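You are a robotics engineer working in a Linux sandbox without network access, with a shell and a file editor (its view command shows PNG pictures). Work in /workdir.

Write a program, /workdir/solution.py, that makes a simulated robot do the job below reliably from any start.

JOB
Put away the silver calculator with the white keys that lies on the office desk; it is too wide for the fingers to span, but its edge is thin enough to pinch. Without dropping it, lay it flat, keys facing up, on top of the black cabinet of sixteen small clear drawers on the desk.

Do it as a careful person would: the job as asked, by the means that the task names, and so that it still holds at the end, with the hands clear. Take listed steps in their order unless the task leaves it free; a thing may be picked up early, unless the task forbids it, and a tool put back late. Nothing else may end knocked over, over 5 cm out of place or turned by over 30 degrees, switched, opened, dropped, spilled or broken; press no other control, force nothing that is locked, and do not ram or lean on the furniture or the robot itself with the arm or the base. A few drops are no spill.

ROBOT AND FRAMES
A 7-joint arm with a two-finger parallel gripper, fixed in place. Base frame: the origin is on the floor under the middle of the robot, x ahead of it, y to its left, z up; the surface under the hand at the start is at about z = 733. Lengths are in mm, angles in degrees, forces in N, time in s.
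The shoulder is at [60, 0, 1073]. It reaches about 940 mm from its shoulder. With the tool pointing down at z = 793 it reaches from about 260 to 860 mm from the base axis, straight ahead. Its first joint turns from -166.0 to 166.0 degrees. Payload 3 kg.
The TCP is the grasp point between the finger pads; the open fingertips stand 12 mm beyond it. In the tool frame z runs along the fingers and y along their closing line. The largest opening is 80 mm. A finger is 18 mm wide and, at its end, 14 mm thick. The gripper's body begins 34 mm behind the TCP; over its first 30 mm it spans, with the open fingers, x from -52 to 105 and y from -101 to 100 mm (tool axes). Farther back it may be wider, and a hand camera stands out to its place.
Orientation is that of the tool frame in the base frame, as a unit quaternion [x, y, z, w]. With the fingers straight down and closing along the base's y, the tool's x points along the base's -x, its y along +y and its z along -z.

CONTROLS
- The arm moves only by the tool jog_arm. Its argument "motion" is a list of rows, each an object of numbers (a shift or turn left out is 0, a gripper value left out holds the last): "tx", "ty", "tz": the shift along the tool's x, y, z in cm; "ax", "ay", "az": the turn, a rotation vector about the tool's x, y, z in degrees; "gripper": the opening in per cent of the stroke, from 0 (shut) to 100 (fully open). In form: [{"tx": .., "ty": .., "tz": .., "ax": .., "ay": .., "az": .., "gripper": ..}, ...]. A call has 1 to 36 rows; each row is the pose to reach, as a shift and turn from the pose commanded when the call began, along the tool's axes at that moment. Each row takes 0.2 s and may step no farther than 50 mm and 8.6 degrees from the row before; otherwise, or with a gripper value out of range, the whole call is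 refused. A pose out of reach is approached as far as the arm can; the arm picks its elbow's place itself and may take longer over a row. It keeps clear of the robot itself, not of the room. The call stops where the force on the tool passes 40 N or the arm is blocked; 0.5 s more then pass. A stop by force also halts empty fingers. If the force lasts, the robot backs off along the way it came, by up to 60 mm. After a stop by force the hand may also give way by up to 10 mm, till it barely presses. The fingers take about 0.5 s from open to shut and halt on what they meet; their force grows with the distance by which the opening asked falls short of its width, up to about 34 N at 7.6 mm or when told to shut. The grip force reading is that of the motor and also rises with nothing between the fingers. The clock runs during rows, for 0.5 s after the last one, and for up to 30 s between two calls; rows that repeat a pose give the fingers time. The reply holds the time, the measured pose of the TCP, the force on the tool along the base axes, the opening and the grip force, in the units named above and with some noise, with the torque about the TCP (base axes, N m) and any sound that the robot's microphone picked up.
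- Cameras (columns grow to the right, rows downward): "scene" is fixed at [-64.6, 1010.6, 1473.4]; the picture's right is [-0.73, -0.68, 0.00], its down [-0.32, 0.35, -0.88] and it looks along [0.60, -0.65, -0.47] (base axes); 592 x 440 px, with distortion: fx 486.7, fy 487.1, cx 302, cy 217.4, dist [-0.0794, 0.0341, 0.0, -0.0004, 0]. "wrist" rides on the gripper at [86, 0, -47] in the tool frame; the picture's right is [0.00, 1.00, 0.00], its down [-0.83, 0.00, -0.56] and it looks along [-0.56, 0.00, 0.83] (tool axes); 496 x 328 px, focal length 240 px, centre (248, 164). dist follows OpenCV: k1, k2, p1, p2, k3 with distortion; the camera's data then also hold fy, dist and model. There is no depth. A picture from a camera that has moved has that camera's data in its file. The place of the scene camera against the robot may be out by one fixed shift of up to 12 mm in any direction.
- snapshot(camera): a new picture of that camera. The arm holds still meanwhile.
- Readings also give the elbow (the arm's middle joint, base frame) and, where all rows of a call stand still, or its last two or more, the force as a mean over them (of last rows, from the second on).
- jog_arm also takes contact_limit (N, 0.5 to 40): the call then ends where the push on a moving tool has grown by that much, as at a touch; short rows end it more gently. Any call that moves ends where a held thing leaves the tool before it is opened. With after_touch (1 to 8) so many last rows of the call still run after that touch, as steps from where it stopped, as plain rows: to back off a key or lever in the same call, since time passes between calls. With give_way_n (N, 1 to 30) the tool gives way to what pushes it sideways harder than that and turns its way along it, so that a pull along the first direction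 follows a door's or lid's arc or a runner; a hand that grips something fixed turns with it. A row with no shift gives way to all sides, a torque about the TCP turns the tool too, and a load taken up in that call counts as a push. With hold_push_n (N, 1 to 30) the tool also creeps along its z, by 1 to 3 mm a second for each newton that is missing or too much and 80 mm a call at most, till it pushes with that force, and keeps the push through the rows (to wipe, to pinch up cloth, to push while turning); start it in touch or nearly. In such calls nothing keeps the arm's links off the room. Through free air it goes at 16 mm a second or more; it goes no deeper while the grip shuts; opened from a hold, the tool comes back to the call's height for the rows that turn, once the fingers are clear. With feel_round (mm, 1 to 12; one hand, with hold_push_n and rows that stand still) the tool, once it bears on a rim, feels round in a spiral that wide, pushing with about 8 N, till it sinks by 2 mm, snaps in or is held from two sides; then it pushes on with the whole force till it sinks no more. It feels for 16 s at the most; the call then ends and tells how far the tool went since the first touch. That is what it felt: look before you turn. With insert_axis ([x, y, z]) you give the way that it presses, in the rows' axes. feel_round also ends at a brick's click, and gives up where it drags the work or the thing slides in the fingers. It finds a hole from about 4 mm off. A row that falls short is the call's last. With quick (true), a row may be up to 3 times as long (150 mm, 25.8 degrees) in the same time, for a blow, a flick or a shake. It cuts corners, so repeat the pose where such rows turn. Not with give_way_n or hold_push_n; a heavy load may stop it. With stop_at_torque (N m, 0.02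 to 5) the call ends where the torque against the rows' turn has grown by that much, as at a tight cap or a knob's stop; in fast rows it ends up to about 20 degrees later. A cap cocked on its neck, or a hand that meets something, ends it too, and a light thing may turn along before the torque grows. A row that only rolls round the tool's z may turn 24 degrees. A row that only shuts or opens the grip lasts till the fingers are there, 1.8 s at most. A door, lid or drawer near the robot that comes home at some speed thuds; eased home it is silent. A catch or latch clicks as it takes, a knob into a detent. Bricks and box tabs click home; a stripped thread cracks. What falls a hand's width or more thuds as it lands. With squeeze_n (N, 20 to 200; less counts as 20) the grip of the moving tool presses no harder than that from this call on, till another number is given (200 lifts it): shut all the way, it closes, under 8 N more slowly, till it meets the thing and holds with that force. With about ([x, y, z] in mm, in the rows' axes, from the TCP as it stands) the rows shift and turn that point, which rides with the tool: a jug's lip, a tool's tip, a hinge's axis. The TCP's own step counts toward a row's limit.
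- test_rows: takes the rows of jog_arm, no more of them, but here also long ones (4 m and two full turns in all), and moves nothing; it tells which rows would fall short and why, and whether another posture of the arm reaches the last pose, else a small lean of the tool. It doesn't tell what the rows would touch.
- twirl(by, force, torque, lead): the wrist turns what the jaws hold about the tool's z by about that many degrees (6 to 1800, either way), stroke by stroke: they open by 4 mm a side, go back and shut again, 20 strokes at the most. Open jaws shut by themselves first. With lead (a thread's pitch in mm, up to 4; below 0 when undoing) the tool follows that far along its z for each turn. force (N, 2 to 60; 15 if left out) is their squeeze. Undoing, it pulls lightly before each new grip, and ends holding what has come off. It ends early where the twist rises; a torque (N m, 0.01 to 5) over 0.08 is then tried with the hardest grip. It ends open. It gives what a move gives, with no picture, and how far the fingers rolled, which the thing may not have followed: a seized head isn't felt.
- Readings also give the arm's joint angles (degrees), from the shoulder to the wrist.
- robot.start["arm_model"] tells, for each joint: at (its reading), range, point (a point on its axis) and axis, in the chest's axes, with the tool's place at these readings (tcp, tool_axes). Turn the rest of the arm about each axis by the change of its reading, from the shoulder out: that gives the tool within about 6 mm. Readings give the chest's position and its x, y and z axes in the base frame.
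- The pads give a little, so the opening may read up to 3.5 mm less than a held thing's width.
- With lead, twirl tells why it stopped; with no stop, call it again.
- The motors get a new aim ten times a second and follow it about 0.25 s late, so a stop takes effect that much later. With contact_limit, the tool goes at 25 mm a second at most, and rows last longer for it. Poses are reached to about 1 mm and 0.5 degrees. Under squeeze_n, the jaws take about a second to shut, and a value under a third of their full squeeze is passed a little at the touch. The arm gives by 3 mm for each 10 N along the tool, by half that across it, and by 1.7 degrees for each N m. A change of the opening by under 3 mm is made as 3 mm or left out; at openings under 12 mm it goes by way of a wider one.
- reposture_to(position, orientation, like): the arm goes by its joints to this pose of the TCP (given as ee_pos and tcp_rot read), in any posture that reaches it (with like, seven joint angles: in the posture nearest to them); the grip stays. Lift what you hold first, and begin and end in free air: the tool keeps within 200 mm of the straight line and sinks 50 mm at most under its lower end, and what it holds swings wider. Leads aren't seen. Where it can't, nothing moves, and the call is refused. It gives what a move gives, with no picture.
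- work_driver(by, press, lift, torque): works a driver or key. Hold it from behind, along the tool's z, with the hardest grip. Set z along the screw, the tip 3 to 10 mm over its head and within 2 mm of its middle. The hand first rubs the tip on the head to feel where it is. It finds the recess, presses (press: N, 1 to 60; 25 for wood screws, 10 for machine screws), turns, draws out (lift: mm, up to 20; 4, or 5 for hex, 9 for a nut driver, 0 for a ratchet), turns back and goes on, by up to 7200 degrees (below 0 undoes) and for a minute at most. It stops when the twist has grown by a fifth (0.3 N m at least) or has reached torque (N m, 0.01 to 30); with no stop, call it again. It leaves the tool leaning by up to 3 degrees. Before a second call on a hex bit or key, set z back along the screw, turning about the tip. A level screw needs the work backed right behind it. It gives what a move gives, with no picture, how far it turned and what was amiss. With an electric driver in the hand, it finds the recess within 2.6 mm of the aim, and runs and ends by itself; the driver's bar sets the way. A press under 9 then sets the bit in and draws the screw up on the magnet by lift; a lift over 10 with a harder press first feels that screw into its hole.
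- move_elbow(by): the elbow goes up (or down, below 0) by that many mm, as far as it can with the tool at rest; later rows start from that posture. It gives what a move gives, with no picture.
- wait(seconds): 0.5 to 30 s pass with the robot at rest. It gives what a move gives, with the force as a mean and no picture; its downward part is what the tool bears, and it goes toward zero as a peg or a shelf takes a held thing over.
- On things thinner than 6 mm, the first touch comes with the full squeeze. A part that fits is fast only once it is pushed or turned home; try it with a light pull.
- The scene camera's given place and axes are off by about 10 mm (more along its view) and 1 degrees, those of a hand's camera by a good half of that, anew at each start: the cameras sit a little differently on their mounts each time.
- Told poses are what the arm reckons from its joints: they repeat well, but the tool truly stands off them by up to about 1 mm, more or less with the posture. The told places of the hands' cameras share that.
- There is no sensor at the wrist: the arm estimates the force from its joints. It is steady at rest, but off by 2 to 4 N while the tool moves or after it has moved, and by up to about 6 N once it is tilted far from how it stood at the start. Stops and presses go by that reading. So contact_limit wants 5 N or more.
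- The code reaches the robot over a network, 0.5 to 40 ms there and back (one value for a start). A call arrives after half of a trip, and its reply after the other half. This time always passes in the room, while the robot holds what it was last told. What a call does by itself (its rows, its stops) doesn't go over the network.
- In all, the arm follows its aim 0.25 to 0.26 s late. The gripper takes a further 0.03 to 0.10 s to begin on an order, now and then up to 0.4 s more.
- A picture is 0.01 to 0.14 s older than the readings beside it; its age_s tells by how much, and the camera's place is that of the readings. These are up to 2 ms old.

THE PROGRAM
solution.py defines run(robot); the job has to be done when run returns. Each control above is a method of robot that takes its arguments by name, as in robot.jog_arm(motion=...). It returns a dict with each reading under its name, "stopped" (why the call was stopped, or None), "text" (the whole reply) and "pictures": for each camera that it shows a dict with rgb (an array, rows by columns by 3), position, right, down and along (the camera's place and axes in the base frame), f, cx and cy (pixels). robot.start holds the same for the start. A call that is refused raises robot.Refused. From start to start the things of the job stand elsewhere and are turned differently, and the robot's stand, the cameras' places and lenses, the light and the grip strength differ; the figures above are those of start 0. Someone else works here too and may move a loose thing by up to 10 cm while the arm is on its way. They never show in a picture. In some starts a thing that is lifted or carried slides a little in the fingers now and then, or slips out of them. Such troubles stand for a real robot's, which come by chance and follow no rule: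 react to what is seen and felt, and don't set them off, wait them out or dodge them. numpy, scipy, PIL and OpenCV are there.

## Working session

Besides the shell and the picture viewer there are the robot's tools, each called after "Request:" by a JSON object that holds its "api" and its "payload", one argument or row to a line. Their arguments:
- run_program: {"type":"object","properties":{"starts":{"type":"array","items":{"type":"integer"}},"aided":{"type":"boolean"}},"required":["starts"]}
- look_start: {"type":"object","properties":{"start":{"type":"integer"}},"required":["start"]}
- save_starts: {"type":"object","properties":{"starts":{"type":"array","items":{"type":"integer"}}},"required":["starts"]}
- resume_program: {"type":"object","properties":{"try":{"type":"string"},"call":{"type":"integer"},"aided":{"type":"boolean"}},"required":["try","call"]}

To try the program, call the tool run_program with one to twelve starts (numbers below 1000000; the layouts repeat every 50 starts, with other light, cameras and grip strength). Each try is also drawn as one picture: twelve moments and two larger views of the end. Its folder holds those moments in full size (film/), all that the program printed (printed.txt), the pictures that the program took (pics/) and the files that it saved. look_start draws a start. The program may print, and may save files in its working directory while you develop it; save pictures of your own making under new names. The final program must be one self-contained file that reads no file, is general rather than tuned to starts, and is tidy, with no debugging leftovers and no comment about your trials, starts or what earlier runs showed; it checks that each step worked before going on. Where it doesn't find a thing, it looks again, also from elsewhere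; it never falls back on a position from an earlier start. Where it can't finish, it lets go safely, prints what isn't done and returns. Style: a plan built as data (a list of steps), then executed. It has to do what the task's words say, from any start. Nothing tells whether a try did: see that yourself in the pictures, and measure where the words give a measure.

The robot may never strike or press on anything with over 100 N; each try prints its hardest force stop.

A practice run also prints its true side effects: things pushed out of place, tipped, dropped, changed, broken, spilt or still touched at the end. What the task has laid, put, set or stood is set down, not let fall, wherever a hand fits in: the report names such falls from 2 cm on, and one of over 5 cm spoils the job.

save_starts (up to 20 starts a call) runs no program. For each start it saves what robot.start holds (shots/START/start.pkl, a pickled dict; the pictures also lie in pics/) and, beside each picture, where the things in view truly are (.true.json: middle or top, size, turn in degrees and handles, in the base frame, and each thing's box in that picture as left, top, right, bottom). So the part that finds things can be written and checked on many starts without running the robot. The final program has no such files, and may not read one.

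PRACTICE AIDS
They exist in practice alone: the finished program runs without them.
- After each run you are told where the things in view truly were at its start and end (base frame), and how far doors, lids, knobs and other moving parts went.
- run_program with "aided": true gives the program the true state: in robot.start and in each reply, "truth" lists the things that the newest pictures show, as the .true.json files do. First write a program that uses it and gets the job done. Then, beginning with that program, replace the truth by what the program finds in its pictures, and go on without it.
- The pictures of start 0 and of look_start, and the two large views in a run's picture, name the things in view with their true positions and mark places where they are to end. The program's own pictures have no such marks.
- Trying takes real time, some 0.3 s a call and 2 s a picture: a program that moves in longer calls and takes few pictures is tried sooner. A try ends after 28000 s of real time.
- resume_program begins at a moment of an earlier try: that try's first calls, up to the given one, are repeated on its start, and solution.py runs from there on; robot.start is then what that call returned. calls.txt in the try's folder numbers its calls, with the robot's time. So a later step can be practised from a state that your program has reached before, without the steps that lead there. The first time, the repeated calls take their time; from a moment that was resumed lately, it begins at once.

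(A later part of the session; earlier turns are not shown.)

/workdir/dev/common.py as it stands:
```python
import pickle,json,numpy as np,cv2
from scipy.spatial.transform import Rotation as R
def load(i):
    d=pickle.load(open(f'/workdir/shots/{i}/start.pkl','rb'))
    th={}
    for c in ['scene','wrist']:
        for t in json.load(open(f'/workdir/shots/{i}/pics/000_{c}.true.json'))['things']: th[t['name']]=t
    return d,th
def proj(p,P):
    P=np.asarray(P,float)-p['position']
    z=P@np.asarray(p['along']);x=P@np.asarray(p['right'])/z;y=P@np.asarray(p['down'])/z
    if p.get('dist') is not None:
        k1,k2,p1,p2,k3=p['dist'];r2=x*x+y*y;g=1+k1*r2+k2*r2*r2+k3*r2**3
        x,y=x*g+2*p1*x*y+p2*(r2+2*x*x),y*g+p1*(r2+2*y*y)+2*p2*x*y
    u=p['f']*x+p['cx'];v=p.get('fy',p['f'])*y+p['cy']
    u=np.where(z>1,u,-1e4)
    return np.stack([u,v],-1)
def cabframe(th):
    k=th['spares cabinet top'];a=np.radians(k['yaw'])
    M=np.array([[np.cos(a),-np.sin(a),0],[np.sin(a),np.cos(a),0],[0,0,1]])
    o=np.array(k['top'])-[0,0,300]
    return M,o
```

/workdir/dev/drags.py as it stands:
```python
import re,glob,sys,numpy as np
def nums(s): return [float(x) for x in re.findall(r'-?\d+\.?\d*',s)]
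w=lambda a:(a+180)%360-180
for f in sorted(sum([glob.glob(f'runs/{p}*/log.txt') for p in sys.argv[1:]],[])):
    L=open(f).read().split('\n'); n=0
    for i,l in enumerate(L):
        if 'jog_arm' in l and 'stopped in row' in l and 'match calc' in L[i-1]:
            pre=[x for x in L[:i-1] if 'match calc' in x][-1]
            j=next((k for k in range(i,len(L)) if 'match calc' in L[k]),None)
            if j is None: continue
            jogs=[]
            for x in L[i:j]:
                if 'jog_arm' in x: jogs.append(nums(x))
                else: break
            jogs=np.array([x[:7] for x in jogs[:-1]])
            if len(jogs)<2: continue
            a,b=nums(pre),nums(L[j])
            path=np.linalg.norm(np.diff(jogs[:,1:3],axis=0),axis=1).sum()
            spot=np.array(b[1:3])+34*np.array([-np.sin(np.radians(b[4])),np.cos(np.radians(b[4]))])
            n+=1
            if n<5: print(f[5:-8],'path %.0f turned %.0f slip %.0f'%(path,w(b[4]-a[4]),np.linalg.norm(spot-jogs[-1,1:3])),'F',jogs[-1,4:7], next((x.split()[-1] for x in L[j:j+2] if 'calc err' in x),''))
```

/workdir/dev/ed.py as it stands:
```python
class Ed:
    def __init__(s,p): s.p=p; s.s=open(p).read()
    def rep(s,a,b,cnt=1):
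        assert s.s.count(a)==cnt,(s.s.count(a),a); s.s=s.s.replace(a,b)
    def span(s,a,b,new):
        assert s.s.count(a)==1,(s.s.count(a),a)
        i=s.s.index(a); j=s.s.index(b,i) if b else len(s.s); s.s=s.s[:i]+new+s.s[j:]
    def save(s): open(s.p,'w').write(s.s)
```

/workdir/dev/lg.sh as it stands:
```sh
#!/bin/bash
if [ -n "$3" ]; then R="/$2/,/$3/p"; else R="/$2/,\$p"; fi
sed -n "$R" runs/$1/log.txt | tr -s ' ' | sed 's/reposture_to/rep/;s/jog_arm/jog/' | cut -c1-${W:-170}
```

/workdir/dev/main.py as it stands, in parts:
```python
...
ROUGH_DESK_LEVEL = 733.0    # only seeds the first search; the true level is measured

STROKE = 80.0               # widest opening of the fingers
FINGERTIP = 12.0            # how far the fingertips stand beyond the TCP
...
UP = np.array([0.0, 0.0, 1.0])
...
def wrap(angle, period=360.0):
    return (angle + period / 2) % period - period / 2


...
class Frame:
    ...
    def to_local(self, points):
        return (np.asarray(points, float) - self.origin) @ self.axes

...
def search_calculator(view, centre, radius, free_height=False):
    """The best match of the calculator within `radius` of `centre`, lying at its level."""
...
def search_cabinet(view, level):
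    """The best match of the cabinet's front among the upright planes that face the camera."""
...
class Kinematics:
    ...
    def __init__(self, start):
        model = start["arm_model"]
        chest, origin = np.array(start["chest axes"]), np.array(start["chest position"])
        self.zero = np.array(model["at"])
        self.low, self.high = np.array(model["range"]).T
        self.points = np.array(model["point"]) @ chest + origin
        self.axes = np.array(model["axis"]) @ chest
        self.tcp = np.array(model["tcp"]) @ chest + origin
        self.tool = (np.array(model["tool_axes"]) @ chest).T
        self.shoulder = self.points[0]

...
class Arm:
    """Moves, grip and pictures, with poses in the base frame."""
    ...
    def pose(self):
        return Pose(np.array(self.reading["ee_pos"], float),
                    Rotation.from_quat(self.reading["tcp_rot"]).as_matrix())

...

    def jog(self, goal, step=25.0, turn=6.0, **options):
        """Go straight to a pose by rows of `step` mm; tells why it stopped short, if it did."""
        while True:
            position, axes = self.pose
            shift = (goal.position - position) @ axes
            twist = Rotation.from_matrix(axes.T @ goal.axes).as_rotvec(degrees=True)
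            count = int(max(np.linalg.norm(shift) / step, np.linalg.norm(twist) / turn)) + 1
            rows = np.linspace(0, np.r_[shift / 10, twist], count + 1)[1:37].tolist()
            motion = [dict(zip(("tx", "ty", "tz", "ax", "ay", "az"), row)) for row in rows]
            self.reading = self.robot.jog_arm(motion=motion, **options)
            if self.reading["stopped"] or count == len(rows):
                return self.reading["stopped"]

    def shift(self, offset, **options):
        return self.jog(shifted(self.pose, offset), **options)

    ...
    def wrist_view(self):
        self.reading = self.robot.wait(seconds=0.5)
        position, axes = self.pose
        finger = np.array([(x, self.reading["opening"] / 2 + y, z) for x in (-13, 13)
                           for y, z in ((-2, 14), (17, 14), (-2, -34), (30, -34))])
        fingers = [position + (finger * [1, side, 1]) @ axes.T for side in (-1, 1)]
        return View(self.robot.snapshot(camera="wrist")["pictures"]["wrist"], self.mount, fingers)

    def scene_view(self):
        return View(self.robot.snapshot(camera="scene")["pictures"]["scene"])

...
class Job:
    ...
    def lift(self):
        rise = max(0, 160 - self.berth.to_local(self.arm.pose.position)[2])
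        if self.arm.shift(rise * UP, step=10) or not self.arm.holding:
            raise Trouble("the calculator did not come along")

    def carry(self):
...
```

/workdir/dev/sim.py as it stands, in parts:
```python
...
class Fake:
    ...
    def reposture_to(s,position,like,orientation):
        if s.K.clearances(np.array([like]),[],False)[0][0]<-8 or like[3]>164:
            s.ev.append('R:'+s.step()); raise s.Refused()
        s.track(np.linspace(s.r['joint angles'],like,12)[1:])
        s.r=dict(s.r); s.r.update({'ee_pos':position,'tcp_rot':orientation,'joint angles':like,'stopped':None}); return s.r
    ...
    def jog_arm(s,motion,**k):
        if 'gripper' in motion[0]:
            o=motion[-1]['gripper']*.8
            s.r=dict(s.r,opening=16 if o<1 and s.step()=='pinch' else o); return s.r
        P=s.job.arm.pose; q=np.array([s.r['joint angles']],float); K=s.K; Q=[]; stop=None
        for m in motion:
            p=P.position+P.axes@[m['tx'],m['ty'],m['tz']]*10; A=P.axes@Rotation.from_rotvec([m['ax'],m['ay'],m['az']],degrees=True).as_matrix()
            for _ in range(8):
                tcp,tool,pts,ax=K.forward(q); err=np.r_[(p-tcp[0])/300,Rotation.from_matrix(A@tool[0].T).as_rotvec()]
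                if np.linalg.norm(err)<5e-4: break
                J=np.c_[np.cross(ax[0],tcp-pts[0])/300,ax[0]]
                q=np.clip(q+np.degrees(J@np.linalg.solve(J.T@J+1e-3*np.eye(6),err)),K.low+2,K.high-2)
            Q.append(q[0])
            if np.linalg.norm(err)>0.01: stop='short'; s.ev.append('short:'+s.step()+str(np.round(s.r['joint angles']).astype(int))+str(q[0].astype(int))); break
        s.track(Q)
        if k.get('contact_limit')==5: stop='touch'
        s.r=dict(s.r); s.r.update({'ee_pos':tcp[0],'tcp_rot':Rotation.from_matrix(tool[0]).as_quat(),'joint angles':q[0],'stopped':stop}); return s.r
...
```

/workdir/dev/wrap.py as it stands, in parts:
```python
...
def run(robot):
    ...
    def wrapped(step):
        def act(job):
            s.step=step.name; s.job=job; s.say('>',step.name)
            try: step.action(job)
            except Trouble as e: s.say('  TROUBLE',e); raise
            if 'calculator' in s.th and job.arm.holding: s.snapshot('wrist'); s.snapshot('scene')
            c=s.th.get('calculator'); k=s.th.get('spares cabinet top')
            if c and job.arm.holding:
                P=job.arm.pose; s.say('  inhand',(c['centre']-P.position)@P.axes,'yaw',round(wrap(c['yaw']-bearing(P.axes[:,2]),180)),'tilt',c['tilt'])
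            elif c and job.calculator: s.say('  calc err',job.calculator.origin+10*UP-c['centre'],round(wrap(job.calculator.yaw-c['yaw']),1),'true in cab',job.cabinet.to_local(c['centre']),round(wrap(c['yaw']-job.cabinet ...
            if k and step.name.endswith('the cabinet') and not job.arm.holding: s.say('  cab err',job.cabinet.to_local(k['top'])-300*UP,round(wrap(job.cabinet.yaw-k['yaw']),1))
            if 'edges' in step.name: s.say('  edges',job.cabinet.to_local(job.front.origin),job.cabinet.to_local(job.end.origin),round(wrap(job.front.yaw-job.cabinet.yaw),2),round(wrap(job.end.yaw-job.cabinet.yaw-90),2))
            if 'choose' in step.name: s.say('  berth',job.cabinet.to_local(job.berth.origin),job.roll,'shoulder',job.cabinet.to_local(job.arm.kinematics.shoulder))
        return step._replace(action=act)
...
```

```bash
cd /workdir && W=150 dev/lg.sh 017_start70 '> set it down' '> push'; grep -h "short" runs/01[2-7]*/log.txt | tr -s ' ' | cut -c1-200 | head -5; grep -h -B1 REFUSED runs/010_start7/log.txt runs/017_start59/log.txt | tr -s ' ' | cut -c1-200; sed -i "s/s.ev.append('R:'+s.step());/s.ev.append('R:'+s.step()+(str(np.array(position))+str(np.array(like)) if os.environ.get('V') else ''));/" dev/sim.py; V=1 python3 dev/sim.py "[1120]" | tr -s ' ' | cut -c1-900; sed -n 60,75p runs/017_start59/calls.txt >/dev/null; grep -n "116.0\|117.1" runs/017_start59/log.txt | tr -s ' '
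```

```text
> set it down across the top's front edge
 jog 122.5 [170.6, 781.2, 1072.5] F [-0.2, 1.0, 0.0] op 16.3 25.2 q [104 31 -24 90 152 18 -52] 
 jog 125.5 [170.7, 781.5, 1073.3] F [-0.2, 0.3, -0.6] op 56.2 0.1 q [104 31 -24 90 152 17 -52] 
 jog 127.0 [170.4, 781.0, 1060.5] F [-0.2, -0.6, 1.1] op 56.2 0.0 q [104 32 -24 90 153 19 -54] 
 jog 129.3 [167.5, 711.3, 1060.4] F [-0.3, 1.1, 0.8] op 56.2 0.0 q [107 20 -27 108 158 24 -63] 
 calc err [ -1.3 -5.3 -48.3] -0.7 true in cab [ 81.2 -58.6 358.3] 91
> push it fully onto the top
 reposture_to 14.0 [386.7, 67.8, 871.6] F [0.1, 0.2, 1.1] op 79.9 0.0 q [-30 7 41 144 -5 65 4] 
 REFUSED reposture_to it found no way there; nothing moved [337.5 50.7 882. ] [-102. 49. 107. 166. -67. 68. -12.]
 REFUSED reposture_to it found no way there; nothing moved [337.5 50.7 882. ] [-92. 93. 96. 164. -86. 110. -4.]
--
 match calc 0.92 [336.3 -36.5 722.4] -3.2
 REFUSED reposture_to it found no way there; nothing moved [338.2 -2.6 772.4] [-94. 39. 66. 165. -95. 36. -25.]
--
 jog_arm 101.3 [357.5, -85.0, 901.4] F [3.1, 1.1, -2.2] op 80.0 0.0 q [-125 41 103 155 -41 67 33] 
 REFUSED reposture_to it found no way there; nothing moved [350.5 -15.3 793.9] [-105. 47. 75. 165. -90. 45. -42.]
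1 done 0
BAD 1120 sh[ 175. -818.] 93 bNone None pNone land None n0 room(78, 'calibrate') own(65, 'calibrate') {'R:calibrate[335. 80. 891.][ 75. -37. -62. 167. -56. 58. -19.]': 24, 'R:calibrate[333. 80. 891.][ 49. -22. -33. 167. -29. 47. -15.]': 8, 'R:calibrate[360. 6. 943.][ 63. -74. -70. 165. -67. 80. -58.]': 24, 'R:calibrate[333. 80. 891.][ 52. -22. -36. 167. -31. 48. -14.]': 16} 15s Could not calibrate the hand camera: the arm has no free way there
72: jog_arm 116.0 [365.5, -143.2, 740.5] F [-0.6, -0.8, -1.0] op 80.0 0.0 q [-163 -45 128 144 -97 -33 -23] 
73: jog_arm 117.1 [366.0, -149.5, 740.4] F [0.3, -1.7, -1.0] op 80.0 0.0 q [-164 -45 128 143 -98 -33 -23] 
```

```bash
cd /workdir && cat > /tmp/e.py <<'E'
import sys; sys.path.insert(0,'dev')
from ed import Ed
e=Ed('dev/main.py')
e.span('''    def jog(self, goal''','''    def shift(''','''    def jog(self, goal, step=25.0, turn=6.0, **options):
        """Go straight to a pose by rows of about `step` mm; tells whether it stopped short."""
        position, axes = self.pose
        shift = (goal.position - position) @ axes
        twist = Rotation.from_matrix(axes.T @ goal.axes).as_rotvec(degrees=True)
        count = int(max(np.linalg.norm(shift) / step, np.linalg.norm(twist) / turn)) + 1
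        rows = np.linspace(0, np.r_[shift / 10, twist], min(count, MAX_ROWS) + 1)[1:].tolist()
        motion = [dict(zip(("tx", "ty", "tz", "ax", "ay", "az"), row)) for row in rows]
        self.reading = self.robot.jog_arm(motion=motion, **options)
        return self.reading["stopped"] or np.linalg.norm(goal.position - self.pose.position) > 6

''')
e.rep('''STROKE = 80.0 ''','''MAX_ROWS = 36               # in one call of jog_arm
STROKE = 80.0 ''')
e.rep('''        self.low, self.high = np.array(model["range"]).T
''','''        self.low, self.high = np.array(model["range"]).T
        self.high[3] -= 5    # with the elbow fully folded the wrist is too near the trunk
''')
e.rep('''        if self.arm.shift(rise * UP, step=10) or not self.arm.holding:
''','''        self.arm.shift(rise * UP, step=10)
        if not self.arm.holding or self.berth.to_local(self.arm.pose.position)[2] < 110:
''')
e.save()
E
python3 /tmp/e.py; sed -i "s/stop='short'; //; s/+str(np.round(s.r\['joint angles'\]).astype(int))+str(q\[0\].astype(int)))/+str(q[0].astype(int)))/" dev/sim.py; cat dev/main.py dev/wrap.py > solution.py; sed -i "s/,job.roll,'shoulder'/,job.roll,job.pitch,'shoulder'/" dev/wrap.py solution.py; time python3 dev/sim.py "[1120]+list(range(1200,1330))" | grep -v "room([^)]*find_calc" | tr -s ' ' | cut -c1-220
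```

```text
131 done 131
ok 1212 sh[ -79. -866.] 95 b[ 260. -530.] 90 p15 land 15 n3 room(65, 'push_home') own(114, 'find_calculator') {} 7s 
ok 1237 sh[ 23. -827.] 91 b[ 260. -530.] 90 p0 land 24 n3 room(63, 'carry') own(89, 'push_over_edge') {'short:line_up[ 61 9 -82 167 42 13 117]': 1} 6s 
ok 1281 sh[ 64. -848.] 92 b[ 260. -530.] 90 p0 land 24 n3 room(65, 'push_home') own(108, 'push_over_edge') {'short:line_up[ -69 5 35 167 -28 6 -183]': 1} 6s 
ok 1290 sh[ 66. -823.] 86 b[ 260. -460.] 90 p0 land 24 n3 room(65, 'carry') own(109, 'find_calculator') {'short:set_down[ 38 16 -35 111 162 12 -64]': 1} 6s 
ok 1298 sh[ 56. -819.] 86 b[ 260. -460.] 90 p0 land 24 n3 room(64, 'carry') own(108, 'find_calculator') {'short:set_down[ 33 13 -31 113 162 12 -67]': 1} 6s 
ok 1305 sh[ -83. -874.] 94 b[ 260. -530.] 90 p15 land 15 n3 room(76, 'carry') own(115, 'find_calculator') {} 5s 
ok 1316 sh[ 95. -834.] 85 b[ 260. -460.] 90 p0 land 24 n3 room(64, 'carry') own(110, 'find_calculator') {'short:set_down[ 48 23 -43 107 162 11 -57]': 1} 5s 
real	6m32.317s
user	12m28.406s
sys	0m16.981s
```

Request:
{"api": "run_program", "payload": {
  "starts": [62,212,58,160,126,111],
  "aided": true
}}

```text
start 62: the program ran to its end; ended at 145 s after 89 calls; force stops 0; side effects: none; picture: runs/022_start62/film.png
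truly, at the start (base frame, mm): calculator middle [366.0, -354.0, 744.0], turned -116.0 degrees; spares cabinet top top [591.0, -669.0, 1034.0], turned -133.0 degrees; spare knob middle [524.0, -673.0, 977.0], turned -157.0 degrees
truly, at the end (base frame, mm): calculator middle [533.0, -724.0, 1044.0], turned 136.0 degrees; spares cabinet top top [591.0, -669.0, 1034.0], turned -133.0 degrees; top third spares cabinet drawer middle [554.0, -701.0, 982.0], slid to 0.0 (shut 0.0, open 125.0); top right spares cabinet drawer middle [487.0, -771.0, 982.0], slid to 0.0 (shut 0.0, open 125.0); top second spares cabinet drawer middle [620.0, -630.0, 982.0], slid to 0.0 (shut 0.0, open 125.0); second third spares cabinet drawer middle [554.0, -701.0, 909.0], slid to 0.0 (shut 0.0, open 125.0); second right spares cabinet drawer middle [487.0, -771.0, 909.0], slid to 0.0 (shut 0.0, open 125.0); second second spares cabinet drawer middle [620.0, -630.0, 909.0], slid to 0.0 (shut 0.0, open 125.0); top left spares cabinet drawer middle [687.0, -560.0, 982.0], slid to 0.0 (shut 0.0, open 125.0); third third spares cabinet drawer middle [554.0, -701.0, 836.0], slid to 0.0 (shut 0.0, open 125.0); third right spares cabinet drawer middle [487.0, -771.0, 836.0], slid to 0.0 (shut 0.0, open 125.0); second left spares cabinet drawer middle [687.0, -560.0, 909.0], slid to 0.0 (shut 0.0, open 125.0); third second spares cabinet drawer middle [620.0, -630.0, 836.0], slid to 0.0 (shut 0.0, open 125.0); third left spares cabinet drawer middle [687.0, -560.0, 836.0], slid to 0.0 (shut 0.0, open 125.0); bottom third spares cabinet drawer middle [554.0, -701.0, 763.0], slid to 0.0 (shut 0.0, open 125.0); bottom right spares cabinet drawer middle [487.0, -771.0, 763.0], slid to 0.0 (shut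 0.0, open 125.0)
truly, parts that move: top third spares cabinet drawer slides from 0 (shut) to 125 (open) mm: 0 at the start, 0 to 0 on the way, 0 at the end; top right spares cabinet drawer slides from 0 (shut) to 125 (open) mm: 0 at the start, 0 to 0 on the way, 0 at the end; top second spares cabinet drawer slides from 0 (shut) to 125 (open) mm: 0 at the start, 0 to 0 on the way, 0 at the end; second third spares cabinet drawer slides from 0 (shut) to 125 (open) mm: 0 at the start, 0 to 0 on the way, 0 at the end; second right spares cabinet drawer slides from 0 (shut) to 125 (open) mm: 0 at the start, 0 to 0 on the way, 0 at the end; bill lamp switch turns from -25 (shut) to 25 (open) degrees: -25 at the start, -25 to -25 on the way, -25 at the end; second second spares cabinet drawer slides from 0 (shut) to 125 (open) mm: 0 at the start, 0 to 0 on the way, 0 at the end; third second spares cabinet drawer slides from 0 (shut) to 125 (open) mm: 0 at the start, 0 to 0 on the way, 0 at the end
Could not line the calculator up with the edge: the calculator has been moved
The calculator lies flat, keys up, on top of the cabinet.

start 212: the program ran to its end; ended at 126 s after 78 calls; force stops 0; side effects: none; picture: runs/022_start212/film.png
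truly, at the start (base frame, mm): calculator middle [366.0, -354.0, 742.0], turned -116.0 degrees; spares cabinet top top [591.0, -669.0, 1032.0], turned -133.0 degrees
truly, at the end (base frame, mm): calculator middle [534.0, -727.0, 1042.0], turned 136.0 degrees; spares cabinet top top [591.0, -669.0, 1032.0], turned -133.0 degrees; top third spares cabinet drawer middle [554.0, -701.0, 980.0], slid to 0.0 (shut 0.0, open 125.0); top right spares cabinet drawer middle [487.0, -771.0, 980.0], slid to 0.0 (shut 0.0, open 125.0); top second spares cabinet drawer middle [620.0, -630.0, 980.0], slid to 0.0 (shut 0.0, open 125.0); second third spares cabinet drawer middle [554.0, -701.0, 907.0], slid to 0.0 (shut 0.0, open 125.0); second right spares cabinet drawer middle [487.0, -771.0, 907.0], slid to 0.0 (shut 0.0, open 125.0); second second spares cabinet drawer middle [620.0, -630.0, 907.0], slid to 0.0 (shut 0.0, open 125.0); top left spares cabinet drawer middle [687.0, -560.0, 980.0], slid to 0.0 (shut 0.0, open 125.0); third third spares cabinet drawer middle [554.0, -701.0, 834.0], slid to 0.0 (shut 0.0, open 125.0); third right spares cabinet drawer middle [487.0, -771.0, 834.0], slid to 0.0 (shut 0.0, open 125.0); second left spares cabinet drawer middle [687.0, -560.0, 907.0], slid to 0.0 (shut 0.0, open 125.0); third second spares cabinet drawer middle [620.0, -630.0, 834.0], slid to 0.0 (shut 0.0, open 125.0); third left spares cabinet drawer middle [687.0, -560.0, 834.0], slid to 0.0 (shut 0.0, open 125.0); bottom third spares cabinet drawer middle [554.0, -701.0, 761.0], slid to 0.0 (shut 0.0, open 125.0); bottom right spares cabinet drawer middle [487.0, -771.0, 761.0], slid to 0.0 (shut 0.0, open 125.0)
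truly, parts that move: top third spares cabinet drawer slides from 0 (shut) to 125 (open) mm: 0 at the start, 0 to 0 on the way, 0 at the end; top right spares cabinet drawer slides from 0 (shut) to 125 (open) mm: 0 at the start, 0 to 0 on the way, 0 at the end; top second spares cabinet drawer slides from 0 (shut) to 125 (open) mm: 0 at the start, 0 to 0 on the way, 0 at the end; second third spares cabinet drawer slides from 0 (shut) to 125 (open) mm: 0 at the start, 0 to 0 on the way, 0 at the end; second right spares cabinet drawer slides from 0 (shut) to 125 (open) mm: 0 at the start, 0 to 0 on the way, 0 at the end; bill lamp switch turns from -25 (shut) to 25 (open) degrees: -25 at the start, -25 to -25 on the way, -25 at the end; second second spares cabinet drawer slides from 0 (shut) to 125 (open) mm: 0 at the start, 0 to 0 on the way, 0 at the end; third second spares cabinet drawer slides from 0 (shut) to 125 (open) mm: 0 at the start, 0 to 0 on the way, 0 at the end
The calculator lies flat, keys up, on top of the cabinet.

start 58: the program ran to its end; ended at 142 s after 86 calls; force stops 0; side effects: none; picture: runs/022_start58/film.png
truly, at the start (base frame, mm): calculator middle [372.0, -447.0, 734.0], turned 84.0 degrees; spares cabinet top top [443.0, -735.0, 1024.0], turned 177.0 degrees
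truly, at the end (base frame, mm): calculator middle [443.0, -733.0, 1034.0], turned -92.0 degrees; spares cabinet top top [443.0, -735.0, 1024.0], turned 177.0 degrees; top third spares cabinet drawer middle [395.0, -728.0, 972.0], slid to 0.0 (shut 0.0, open 125.0); top second spares cabinet drawer middle [492.0, -733.0, 972.0], slid to 0.0 (shut 0.0, open 125.0); top right spares cabinet drawer middle [298.0, -724.0, 972.0], slid to 0.0 (shut 0.0, open 125.0); top left spares cabinet drawer middle [589.0, -737.0, 972.0], slid to 0.0 (shut 0.0, open 125.0); second third spares cabinet drawer middle [395.0, -728.0, 899.0], slid to 0.0 (shut 0.0, open 125.0); second second spares cabinet drawer middle [492.0, -733.0, 899.0], slid to 0.0 (shut 0.0, open 125.0); second right spares cabinet drawer middle [298.0, -724.0, 899.0], slid to 0.0 (shut 0.0, open 125.0); second left spares cabinet drawer middle [589.0, -737.0, 899.0], slid to 0.0 (shut 0.0, open 125.0); third third spares cabinet drawer middle [395.0, -728.0, 826.0], slid to 0.0 (shut 0.0, open 125.0); third second spares cabinet drawer middle [492.0, -733.0, 826.0], slid to 0.0 (shut 0.0, open 125.0); third right spares cabinet drawer middle [298.0, -724.0, 826.0], slid to 0.0 (shut 0.0, open 125.0); third left spares cabinet drawer middle [589.0, -737.0, 826.0], slid to 0.0 (shut 0.0, open 125.0); bottom third spares cabinet drawer middle [395.0, -728.0, 753.0], slid to 0.0 (shut 0.0, open 125.0); bottom second spares cabinet drawer middle [492.0, -733.0, 753.0], slid to 0.0 (shut 0.0, open 125.0)
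truly, parts that move: bill lamp switch turns from -25 (shut) to 25 (open) degrees: -25 at the start, -25 to -25 on the way, -25 at the end; top third spares cabinet drawer slides from 0 (shut) to 125 (open) mm: 0 at the start, 0 to 0 on the way, 0 at the end; top right spares cabinet drawer slides from 0 (shut) to 125 (open) mm: 0 at the start, 0 to 0 on the way, 0 at the end; top second spares cabinet drawer slides from 0 (shut) to 125 (open) mm: 0 at the start, 0 to 0 on the way, 0 at the end; second third spares cabinet drawer slides from 0 (shut) to 125 (open) mm: 0 at the start, 0 to 0 on the way, 0 at the end; second right spares cabinet drawer slides from 0 (shut) to 125 (open) mm: 0 at the start, 0 to 0 on the way, 0 at the end; second second spares cabinet drawer slides from 0 (shut) to 125 (open) mm: 0 at the start, 0 to 0 on the way, 0 at the end; top left spares cabinet drawer slides from 0 (shut) to 125 (open) mm: 0 at the start, 0 to 0 on the way, 0 at the end
The calculator lies flat, keys up, on top of the cabinet.

start 160: the program ran to its end; ended at 138 s after 87 calls; force stops 0; side effects: none; picture: runs/022_start160/film.png
truly, at the start (base frame, mm): calculator middle [567.0, 209.0, 743.0], turned 148.0 degrees; spares cabinet top top [872.0, -188.0, 1033.0], turned -136.0 degrees; fire extinguisher middle [508.0, -561.0, 1313.0], turned -136.0 degrees; top right spares cabinet drawer middle [765.0, -286.0, 981.0], slid to 0.0 (shut 0.0, open 125.0); spare knob middle [806.0, -189.0, 976.0], turned -159.0 degrees; top third spares cabinet drawer middle [834.0, -218.0, 981.0], slid to 0.0 (shut 0.0, open 125.0); spare knob middle [835.0, -221.0, 976.0], turned -103.0 degrees; rubber foot middle [751.0, -272.0, 899.0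], turned -105.0 degrees; second right spares cabinet drawer middle [765.0, -286.0, 908.0], slid to 0.0 (shut 0.0, open 125.0)
truly, at the end (base frame, mm): calculator middle [870.0, -187.0, 1043.0], turned 136.0 degrees; spares cabinet top top [872.0, -188.0, 1033.0], turned -136.0 degrees; spare knob middle [806.0, -189.0, 976.0], turned -159.0 degrees; top third spares cabinet drawer middle [834.0, -218.0, 981.0], slid to 0.0 (shut 0.0, open 125.0); top second spares cabinet drawer middle [903.0, -151.0, 981.0], slid to 0.0 (shut 0.0, open 125.0); spare knob middle [835.0, -221.0, 976.0], turned -103.0 degrees; top right spares cabinet drawer middle [765.0, -286.0, 981.0], slid to 0.0 (shut 0.0, open 125.0); top left spares cabinet drawer middle [972.0, -83.0, 981.0], slid to 0.0 (shut 0.0, open 125.0); second third spares cabinet drawer middle [834.0, -218.0, 908.0], slid to 0.0 (shut 0.0, open 125.0); second second spares cabinet drawer middle [903.0, -151.0, 908.0], slid to 0.0 (shut 0.0, open 125.0); hose fitting middle [943.0, -53.0, 905.0], turned -74.0 degrees; rubber foot middle [751.0, -272.0, 899.0], turned -105.0 degrees; second right spares cabinet drawer middle [765.0, -286.0, 908.0], slid to 0.0 (shut 0.0, open 125.0); second left spares cabinet drawer middle [972.0, -83.0, 908.0], slid to 0.0 (shut 0.0, open 125.0); star nozzle middle [875.0, -121.0, 826.0], turned -82.0 degrees; third third spares cabinet drawer middle [834.0, -218.0, 835.0], slid to 0.0 (shut 0.0, open 125.0)
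truly, parts that move: top right spares cabinet drawer slides from 0 (shut) to 125 (open) mm: 0 at the start, 0 to 0 on the way, 0 at the end; top third spares cabinet drawer slides from 0 (shut) to 125 (open) mm: 0 at the start, 0 to 0 on the way, 0 at the end; second right spares cabinet drawer slides from 0 (shut) to 125 (open) mm: 0 at the start, 0 to 0 on the way, 0 at the end; bill lamp switch turns from -25 (shut) to 25 (open) degrees: -25 at the start, -25 to -25 on the way, -25 at the end; top second spares cabinet drawer slides from 0 (shut) to 125 (open) mm: 0 at the start, 0 to 0 on the way, 0 at the end; second third spares cabinet drawer slides from 0 (shut) to 125 (open) mm: 0 at the start, 0 to 0 on the way, 0 at the end; second second spares cabinet drawer slides from 0 (shut) to 125 (open) mm: 0 at the start, 0 to 0 on the way, 0 at the end; top left spares cabinet drawer slides from 0 (shut) to 125 (open) mm: 0 at the start, 0 to 0 on the way, 0 at the end
Could not line the calculator up with the edge: the calculator has been moved
The calculator lies flat, keys up, on top of the cabinet.

start 126: the program ran to its end; ended at 124 s after 76 calls; force stops 0; side effects: none; picture: runs/022_start126/film.png
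truly, at the start (base frame, mm): calculator middle [85.0, 640.0, 740.0], turned -105.0 degrees; spares cabinet top top [194.0, 911.0, 1030.0], turned -46.0 degrees; fire extinguisher middle [561.0, 541.0, 1309.0], turned -46.0 degrees
truly, at the end (base frame, mm): calculator middle [248.0, 852.0, 1040.0], turned -136.0 degrees; spares cabinet top top [194.0, 911.0, 1030.0], turned -46.0 degrees; top third spares cabinet drawer middle [224.0, 872.0, 978.0], slid to 0.0 (shut 0.0, open 125.0); top right spares cabinet drawer middle [291.0, 802.0, 978.0], slid to 0.0 (shut 0.0, open 125.0); top second spares cabinet drawer middle [157.0, 942.0, 978.0], slid to 0.0 (shut 0.0, open 125.0); second third spares cabinet drawer middle [224.0, 872.0, 905.0], slid to 0.0 (shut 0.0, open 125.0); second right spares cabinet drawer middle [291.0, 802.0, 905.0], slid to 0.0 (shut 0.0, open 125.0); second second spares cabinet drawer middle [157.0, 942.0, 905.0], slid to 0.0 (shut 0.0, open 125.0); top left spares cabinet drawer middle [90.0, 1013.0, 978.0], slid to 0.0 (shut 0.0, open 125.0); third third spares cabinet drawer middle [224.0, 872.0, 832.0], slid to 0.0 (shut 0.0, open 125.0); third right spares cabinet drawer middle [291.0, 802.0, 832.0], slid to 0.0 (shut 0.0, open 125.0); second left spares cabinet drawer middle [90.0, 1013.0, 905.0], slid to 0.0 (shut 0.0, open 125.0); third second spares cabinet drawer middle [157.0, 942.0, 832.0], slid to 0.0 (shut 0.0, open 125.0); third left spares cabinet drawer middle [90.0, 1013.0, 832.0], slid to 0.0 (shut 0.0, open 125.0); bottom third spares cabinet drawer middle [224.0, 872.0, 759.0], slid to 0.0 (shut 0.0, open 125.0); bottom right spares cabinet drawer middle [291.0, 802.0, 759.0], slid to 0.0 (shut 0.0, open 125.0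)
truly, parts that move: top third spares cabinet drawer slides from 0 (shut) to 125 (open) mm: 0 at the start, 0 to 0 on the way, 0 at the end; top second spares cabinet drawer slides from 0 (shut) to 125 (open) mm: 0 at the start, 0 to 0 on the way, 0 at the end; top right spares cabinet drawer slides from 0 (shut) to 125 (open) mm: 0 at the start, 0 to 0 on the way, 0 at the end; second third spares cabinet drawer slides from 0 (shut) to 125 (open) mm: 0 at the start, 0 to 0 on the way, 0 at the end; second second spares cabinet drawer slides from 0 (shut) to 125 (open) mm: 0 at the start, 0 to 0 on the way, 0 at the end; top left spares cabinet drawer slides from 0 (shut) to 125 (open) mm: 0 at the start, 0 to 0 on the way, 0 at the end; second right spares cabinet drawer slides from 0 (shut) to 125 (open) mm: 0 at the start, 0 to 0 on the way, 0 at the end; top office desk drawer slides from 0 (shut) to 525 (open) mm: 0 at the start, 0 to 0 on the way, 0 at the end
The calculator lies flat, keys up, on top of the cabinet.

start 111: the program ran to its end; ended at 122 s after 76 calls; force stops 0; side effects: none; picture: runs/022_start111/film.png
truly, at the start (base frame, mm): calculator middle [446.0, 292.0, 737.0], turned -57.0 degrees; spares cabinet top top [847.0, 295.0, 1027.0], turned -84.0 degrees
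truly, at the end (base frame, mm): calculator middle [838.0, 375.0, 1037.0], turned -174.0 degrees; spares cabinet top top [847.0, 295.0, 1027.0], turned -84.0 degrees; top second spares cabinet drawer middle [837.0, 343.0, 975.0], slid to 0.0 (shut 0.0, open 125.0); top left spares cabinet drawer middle [827.0, 439.0, 975.0], slid to 0.0 (shut 0.0, open 125.0); top third spares cabinet drawer middle [847.0, 246.0, 975.0], slid to 0.0 (shut 0.0, open 125.0); second second spares cabinet drawer middle [837.0, 343.0, 902.0], slid to 0.0 (shut 0.0, open 125.0); second left spares cabinet drawer middle [827.0, 439.0, 902.0], slid to 0.0 (shut 0.0, open 125.0); second third spares cabinet drawer middle [847.0, 246.0, 902.0], slid to 0.0 (shut 0.0, open 125.0); top right spares cabinet drawer middle [856.0, 150.0, 975.0], slid to 0.0 (shut 0.0, open 125.0); third second spares cabinet drawer middle [837.0, 343.0, 829.0], slid to 0.0 (shut 0.0, open 125.0); third left spares cabinet drawer middle [827.0, 439.0, 829.0], slid to 0.0 (shut 0.0, open 125.0); second right spares cabinet drawer middle [856.0, 150.0, 902.0], slid to 0.0 (shut 0.0, open 125.0); third third spares cabinet drawer middle [847.0, 246.0, 829.0], slid to 0.0 (shut 0.0, open 125.0); third right spares cabinet drawer middle [856.0, 150.0, 829.0], slid to 0.0 (shut 0.0, open 125.0); bottom second spares cabinet drawer middle [837.0, 343.0, 756.0], slid to 0.0 (shut 0.0, open 125.0); bill lamp switch middle [419.0, 524.0, 873.0], turned to -25.0 degrees (shut -25.0, open 25.0)
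truly, parts that move: top third spares cabinet drawer slides from 0 (shut) to 125 (open) mm: 0 at the start, 0 to 0 on the way, 0 at the end; top right spares cabinet drawer slides from 0 (shut) to 125 (open) mm: 0 at the start, 0 to 0 on the way, 0 at the end; top second spares cabinet drawer slides from 0 (shut) to 125 (open) mm: 0 at the start, 0 to 0 on the way, 0 at the end; bill lamp switch turns from -25 (shut) to 25 (open) degrees: -25 at the start, -25 to -25 on the way, -25 at the end; second third spares cabinet drawer slides from 0 (shut) to 125 (open) mm: 0 at the start, 0 to 0 on the way, 0 at the end; second right spares cabinet drawer slides from 0 (shut) to 125 (open) mm: 0 at the start, 0 to 0 on the way, 0 at the end; second second spares cabinet drawer slides from 0 (shut) to 125 (open) mm: 0 at the start, 0 to 0 on the way, 0 at the end; top left spares cabinet drawer slides from 0 (shut) to 125 (open) mm: 0 at the start, 0 to 0 on the way, 0 at the end
The calculator lies flat, keys up, on top of the cabinet.
```

```bash
cd /workdir && cp dev/main.py dev/main_v6.py; grep -h berth runs/022*/log.txt | tr -s ' ' | uniq; W=150 dev/lg.sh 022_start62 '> pinch' '> set it'; python3 dev/drags.py 022 017_start[357]; grep -c REFUSED runs/022*/log.txt | tr '\n' ' '; grep -h "stopped" runs/017_start34/log.txt | tr -s ' '; ls -d runs/01[89]* runs/02[01]* 2>/dev/null
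```

```text
 berth [ 254.6 -394.3 0. ] 90 0 shoulder [ 203.9 -818.7 345.1]
 berth [ 259.8 -320.9 0. ] 90 0 shoulder [ 566.7 -727.3 344.1]
 berth [ -93.5 -609.1 0. ] 90 0 shoulder [ 443.9 -706.4 338.7]
 berth [ 261.7 -530.4 0. ] 90 15 shoulder [-115.9 -848.3 340.7]
 berth [ 258. -320.2 0. ] 90 0 shoulder [ 414.3 -719.1 348. ]
 berth [ 263.8 -530.7 0. ] 90 15 shoulder [-113.4 -847. 338.5]
> pinch its overhanging side
 jog 92.2 [35.7, -480.0, 913.8] F [0.2, -1.5, -1.4] op 64.0 0.1 q [-132 16 40 125 -10 63 8] 
 rep 94.5 [1.7, -516.3, 923.8] F [0.4, -2.0, -3.4] op 64.0 0.0 q [-123 52 20 77 21 120 -57] 
 rep 96.0 [-17.6, -537.3, 753.6] F [-0.2, -2.5, -2.8] op 64.0 0.1 q [-115 79 11 50 20 120 -63] 
 jog 99.2 [15.8, -502.3, 753.6] F [-1.7, -2.0, -3.0] op 64.0 0.1 q [-115 67 11 72 21 109 -66] 
 jog 100.7 [15.6, -502.5, 765.7] F [-0.7, -1.5, -4.6] op 64.0 0.1 q [-115 66 11 74 21 110 -66] 
 jog 105.4 [15.7, -502.6, 766.2] F [0.4, -0.5, -4.9] op 16.5 27.6 q [-115 66 11 74 21 110 -66] 
 inhand [ 0.5 2. 38.9] yaw 0 tilt 15
> lift it
 jog 108.6 [15.2, -502.7, 893.9] F [-0.1, -1.3, -5.7] op 16.5 27.1 q [-116 50 11 82 24 117 -63] 
 inhand [ 0.6 2.4 40. ] yaw 0 tilt 15
> carry it to the cabinet
 rep 110.7 [270.1, -526.5, 1064.5] F [-1.3, -3.0, -5.4] op 16.5 27.7 q [-108 28 21 105 66 103 -42] 
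 rep 113.6 [465.2, -659.6, 1093.7] F [0.2, -2.3, -2.9] op 16.5 27.3 q [-70 25 13 95 143 22 -64] 
 inhand [ 0.9 2.1 39.3] yaw 0 tilt 10
> set it down across the top's front edge
017_start34 path 212 turned 3 slip 1 F [ 0.7  2.3 12.4] 0
017_start57 path 247 turned 62 slip 1 F [ 0.3  3.8 13.8] -1
017_start59 path 205 turned -71 slip 3 F [ 1.1  7.  23.7] 
017_start59 path 120 turned -9 slip 1 F [ 0.7 -5.3 12.2] -1
017_start70 path 82 turned 20 slip 2 F [ 0.1  4.3 11.8] 178
022_start111 path 243 turned -29 slip 1 F [-1.1  4.3 11.4] -2
022_start126 path 55 turned 52 slip 1 F [-1.5  2.  10.5] -6
022_start160 path 110 turned -14 slip 2 F [ 2.  -3.5 14. ] -91
022_start212 path 309 turned -19 slip 2 F [ 1.8  4.1 13.2] -1
022_start58 path 101 turned -68 slip 2 F [ 3.1 -3.1 14.9] 
022_start58 path 130 turned -20 slip 1 F [-4.2  0.5 10.3] 179
022_start62 path 381 turned -18 slip 1 F [ 3.8 -1.5 10.7] 0
runs/022_start111/log.txt:0 runs/022_start126/log.txt:0 runs/022_start160/log.txt:0 runs/022_start212/log.txt:0 runs/022_start58/log.txt:0 runs/022_start62/log.txt:0  jog_arm 46.5 [506.7, 146.1, 763.7] F [-0.2, -2.0, 1.0] op 52.1 0.1 q [ 22 25 -3 141 6 14 18] stopped in row 4: the force on the tool passed its limit at 40 N (the readings are from after the stop); the commanded pose is now the measured one 
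```

```bash
cd /workdir && cat > dev/first.py <<'E'
import os; os.environ['OMP_NUM_THREADS']=os.environ['OPENBLAS_NUM_THREADS']='1'
import sys; sys.path.insert(0,'dev')
from common import load
from main import *
from multiprocessing import Pool
class F:
    def __init__(s,d): s.start=d
    def wait(s,**k): return s.start
    def snapshot(s,**k): return s.start
def one(i):
    d,th=load(i); a=Arm(F(d)); m=search_cabinet(a.wrist_view(),ROUGH_DESK_LEVEL); k=th['spares cabinet top']
    h=search_calculator(a.scene_view(),ROUGH_DESK_LEVEL*UP,900) if m.score<.75 else None
    c=th.get('calculator')
    return i,round(m.score,2),round(np.linalg.norm(m.frame.origin+300*UP-k['top'])),round(abs(wrap(m.frame.yaw-k['yaw'])),1),h and round(h.score,2),h and c and round(np.linalg.norm(h.frame.origin-c['centre']))
if __name__=='__main__':
    R=Pool(2).map(one,[i for i in sorted(map(int,os.listdir('shots'))) if i>=50])
    G=[r for r in R if r[1]>.75]
    print(len(R),len(G),'worst accepted',[tuple(map(float,r[:4])) for r in sorted(G,key=lambda r:-r[2])[:5]])
    for r in R:
        if r[1]<=.75: print(*r,end=' | ')
E
time python3 dev/first.py; python3 dev/sim.py "[50,58,61,65,69,75,77,83,84,100,101,108,111,115,121,122,127,128,133,162,262,312,157,207,159,209,210]" | tr -s ' ' | cut -c1-200
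```

```text
80 64 worst accepted [(105.0, 0.82, 97.0, 0.4), (312.0, 0.79, 94.0, 0.7), (122.0, 0.81, 90.0, 0.7), (262.0, 0.84, 90.0, 1.2), (70.0, 0.91, 24.0, 0.8)]
54 0.69 91 1.1 0.9 29 | 55 0.52 193 0.3 0.88 28 | 63 0.28 785 93.7 0.86 5 | 73 0.4 203 2.7 0.92 20 | 74 0.34 1099 88.9 0.89 11 | 75 0.67 89 0.1 0.91 23 | 78 0.28 757 77.9 0.94 27 | 80 0.41 893 22.1 0.94 29 | 81 0.54 195 0.3 0.91 12 | 101 0.17 1083 87.8 0.89 29 | 106 0.43 1116 89.4 0.84 18 | 113 0.43 1132 89.2 0.89 46 | 116 0.18 1010 89.2 0.9 35 | 125 0.34 776 97.9 0.78 6 | 131 0.36 252 7.4 0.9 18 | 162 0.69 101 1.9 0.94 18 | 27 done 26
BAD 69 sh[ -57. -816.] 92 b[ 260. -530.] 90 p0 land None n1 room(155, 'find_calculator') own(66, 'line_up') {'short:push_over_edge[-162 -28 135 152 -107 -20 -1]': 8} 10s Could not push it part way ove
ok 122 sh[ 14. -886.] 1 b[ 260. -530.] 90 p0 land 20 n3 room(65, 'push_home') own(-36, 'find_calculator') {} 4s 
ok 262 sh[ -26. -891.] -2 b[ 260. -530.] 90 p0 land 15 n3 room(30, 'calibrate') own(-32, 'find_calculator') {} 5s 
ok 157 sh[ -48. -839.] 87 b[ 260. -530.] 90 p0 land 15 n3 room(8, 'calibrate') own(67, 'find_calculator') {'short:line_up[ -16 34 -10 125 -162 -21 -207]': 1} 5s 
real	1m34.360s
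user	2m56.451s
sys	0m8.639s
```

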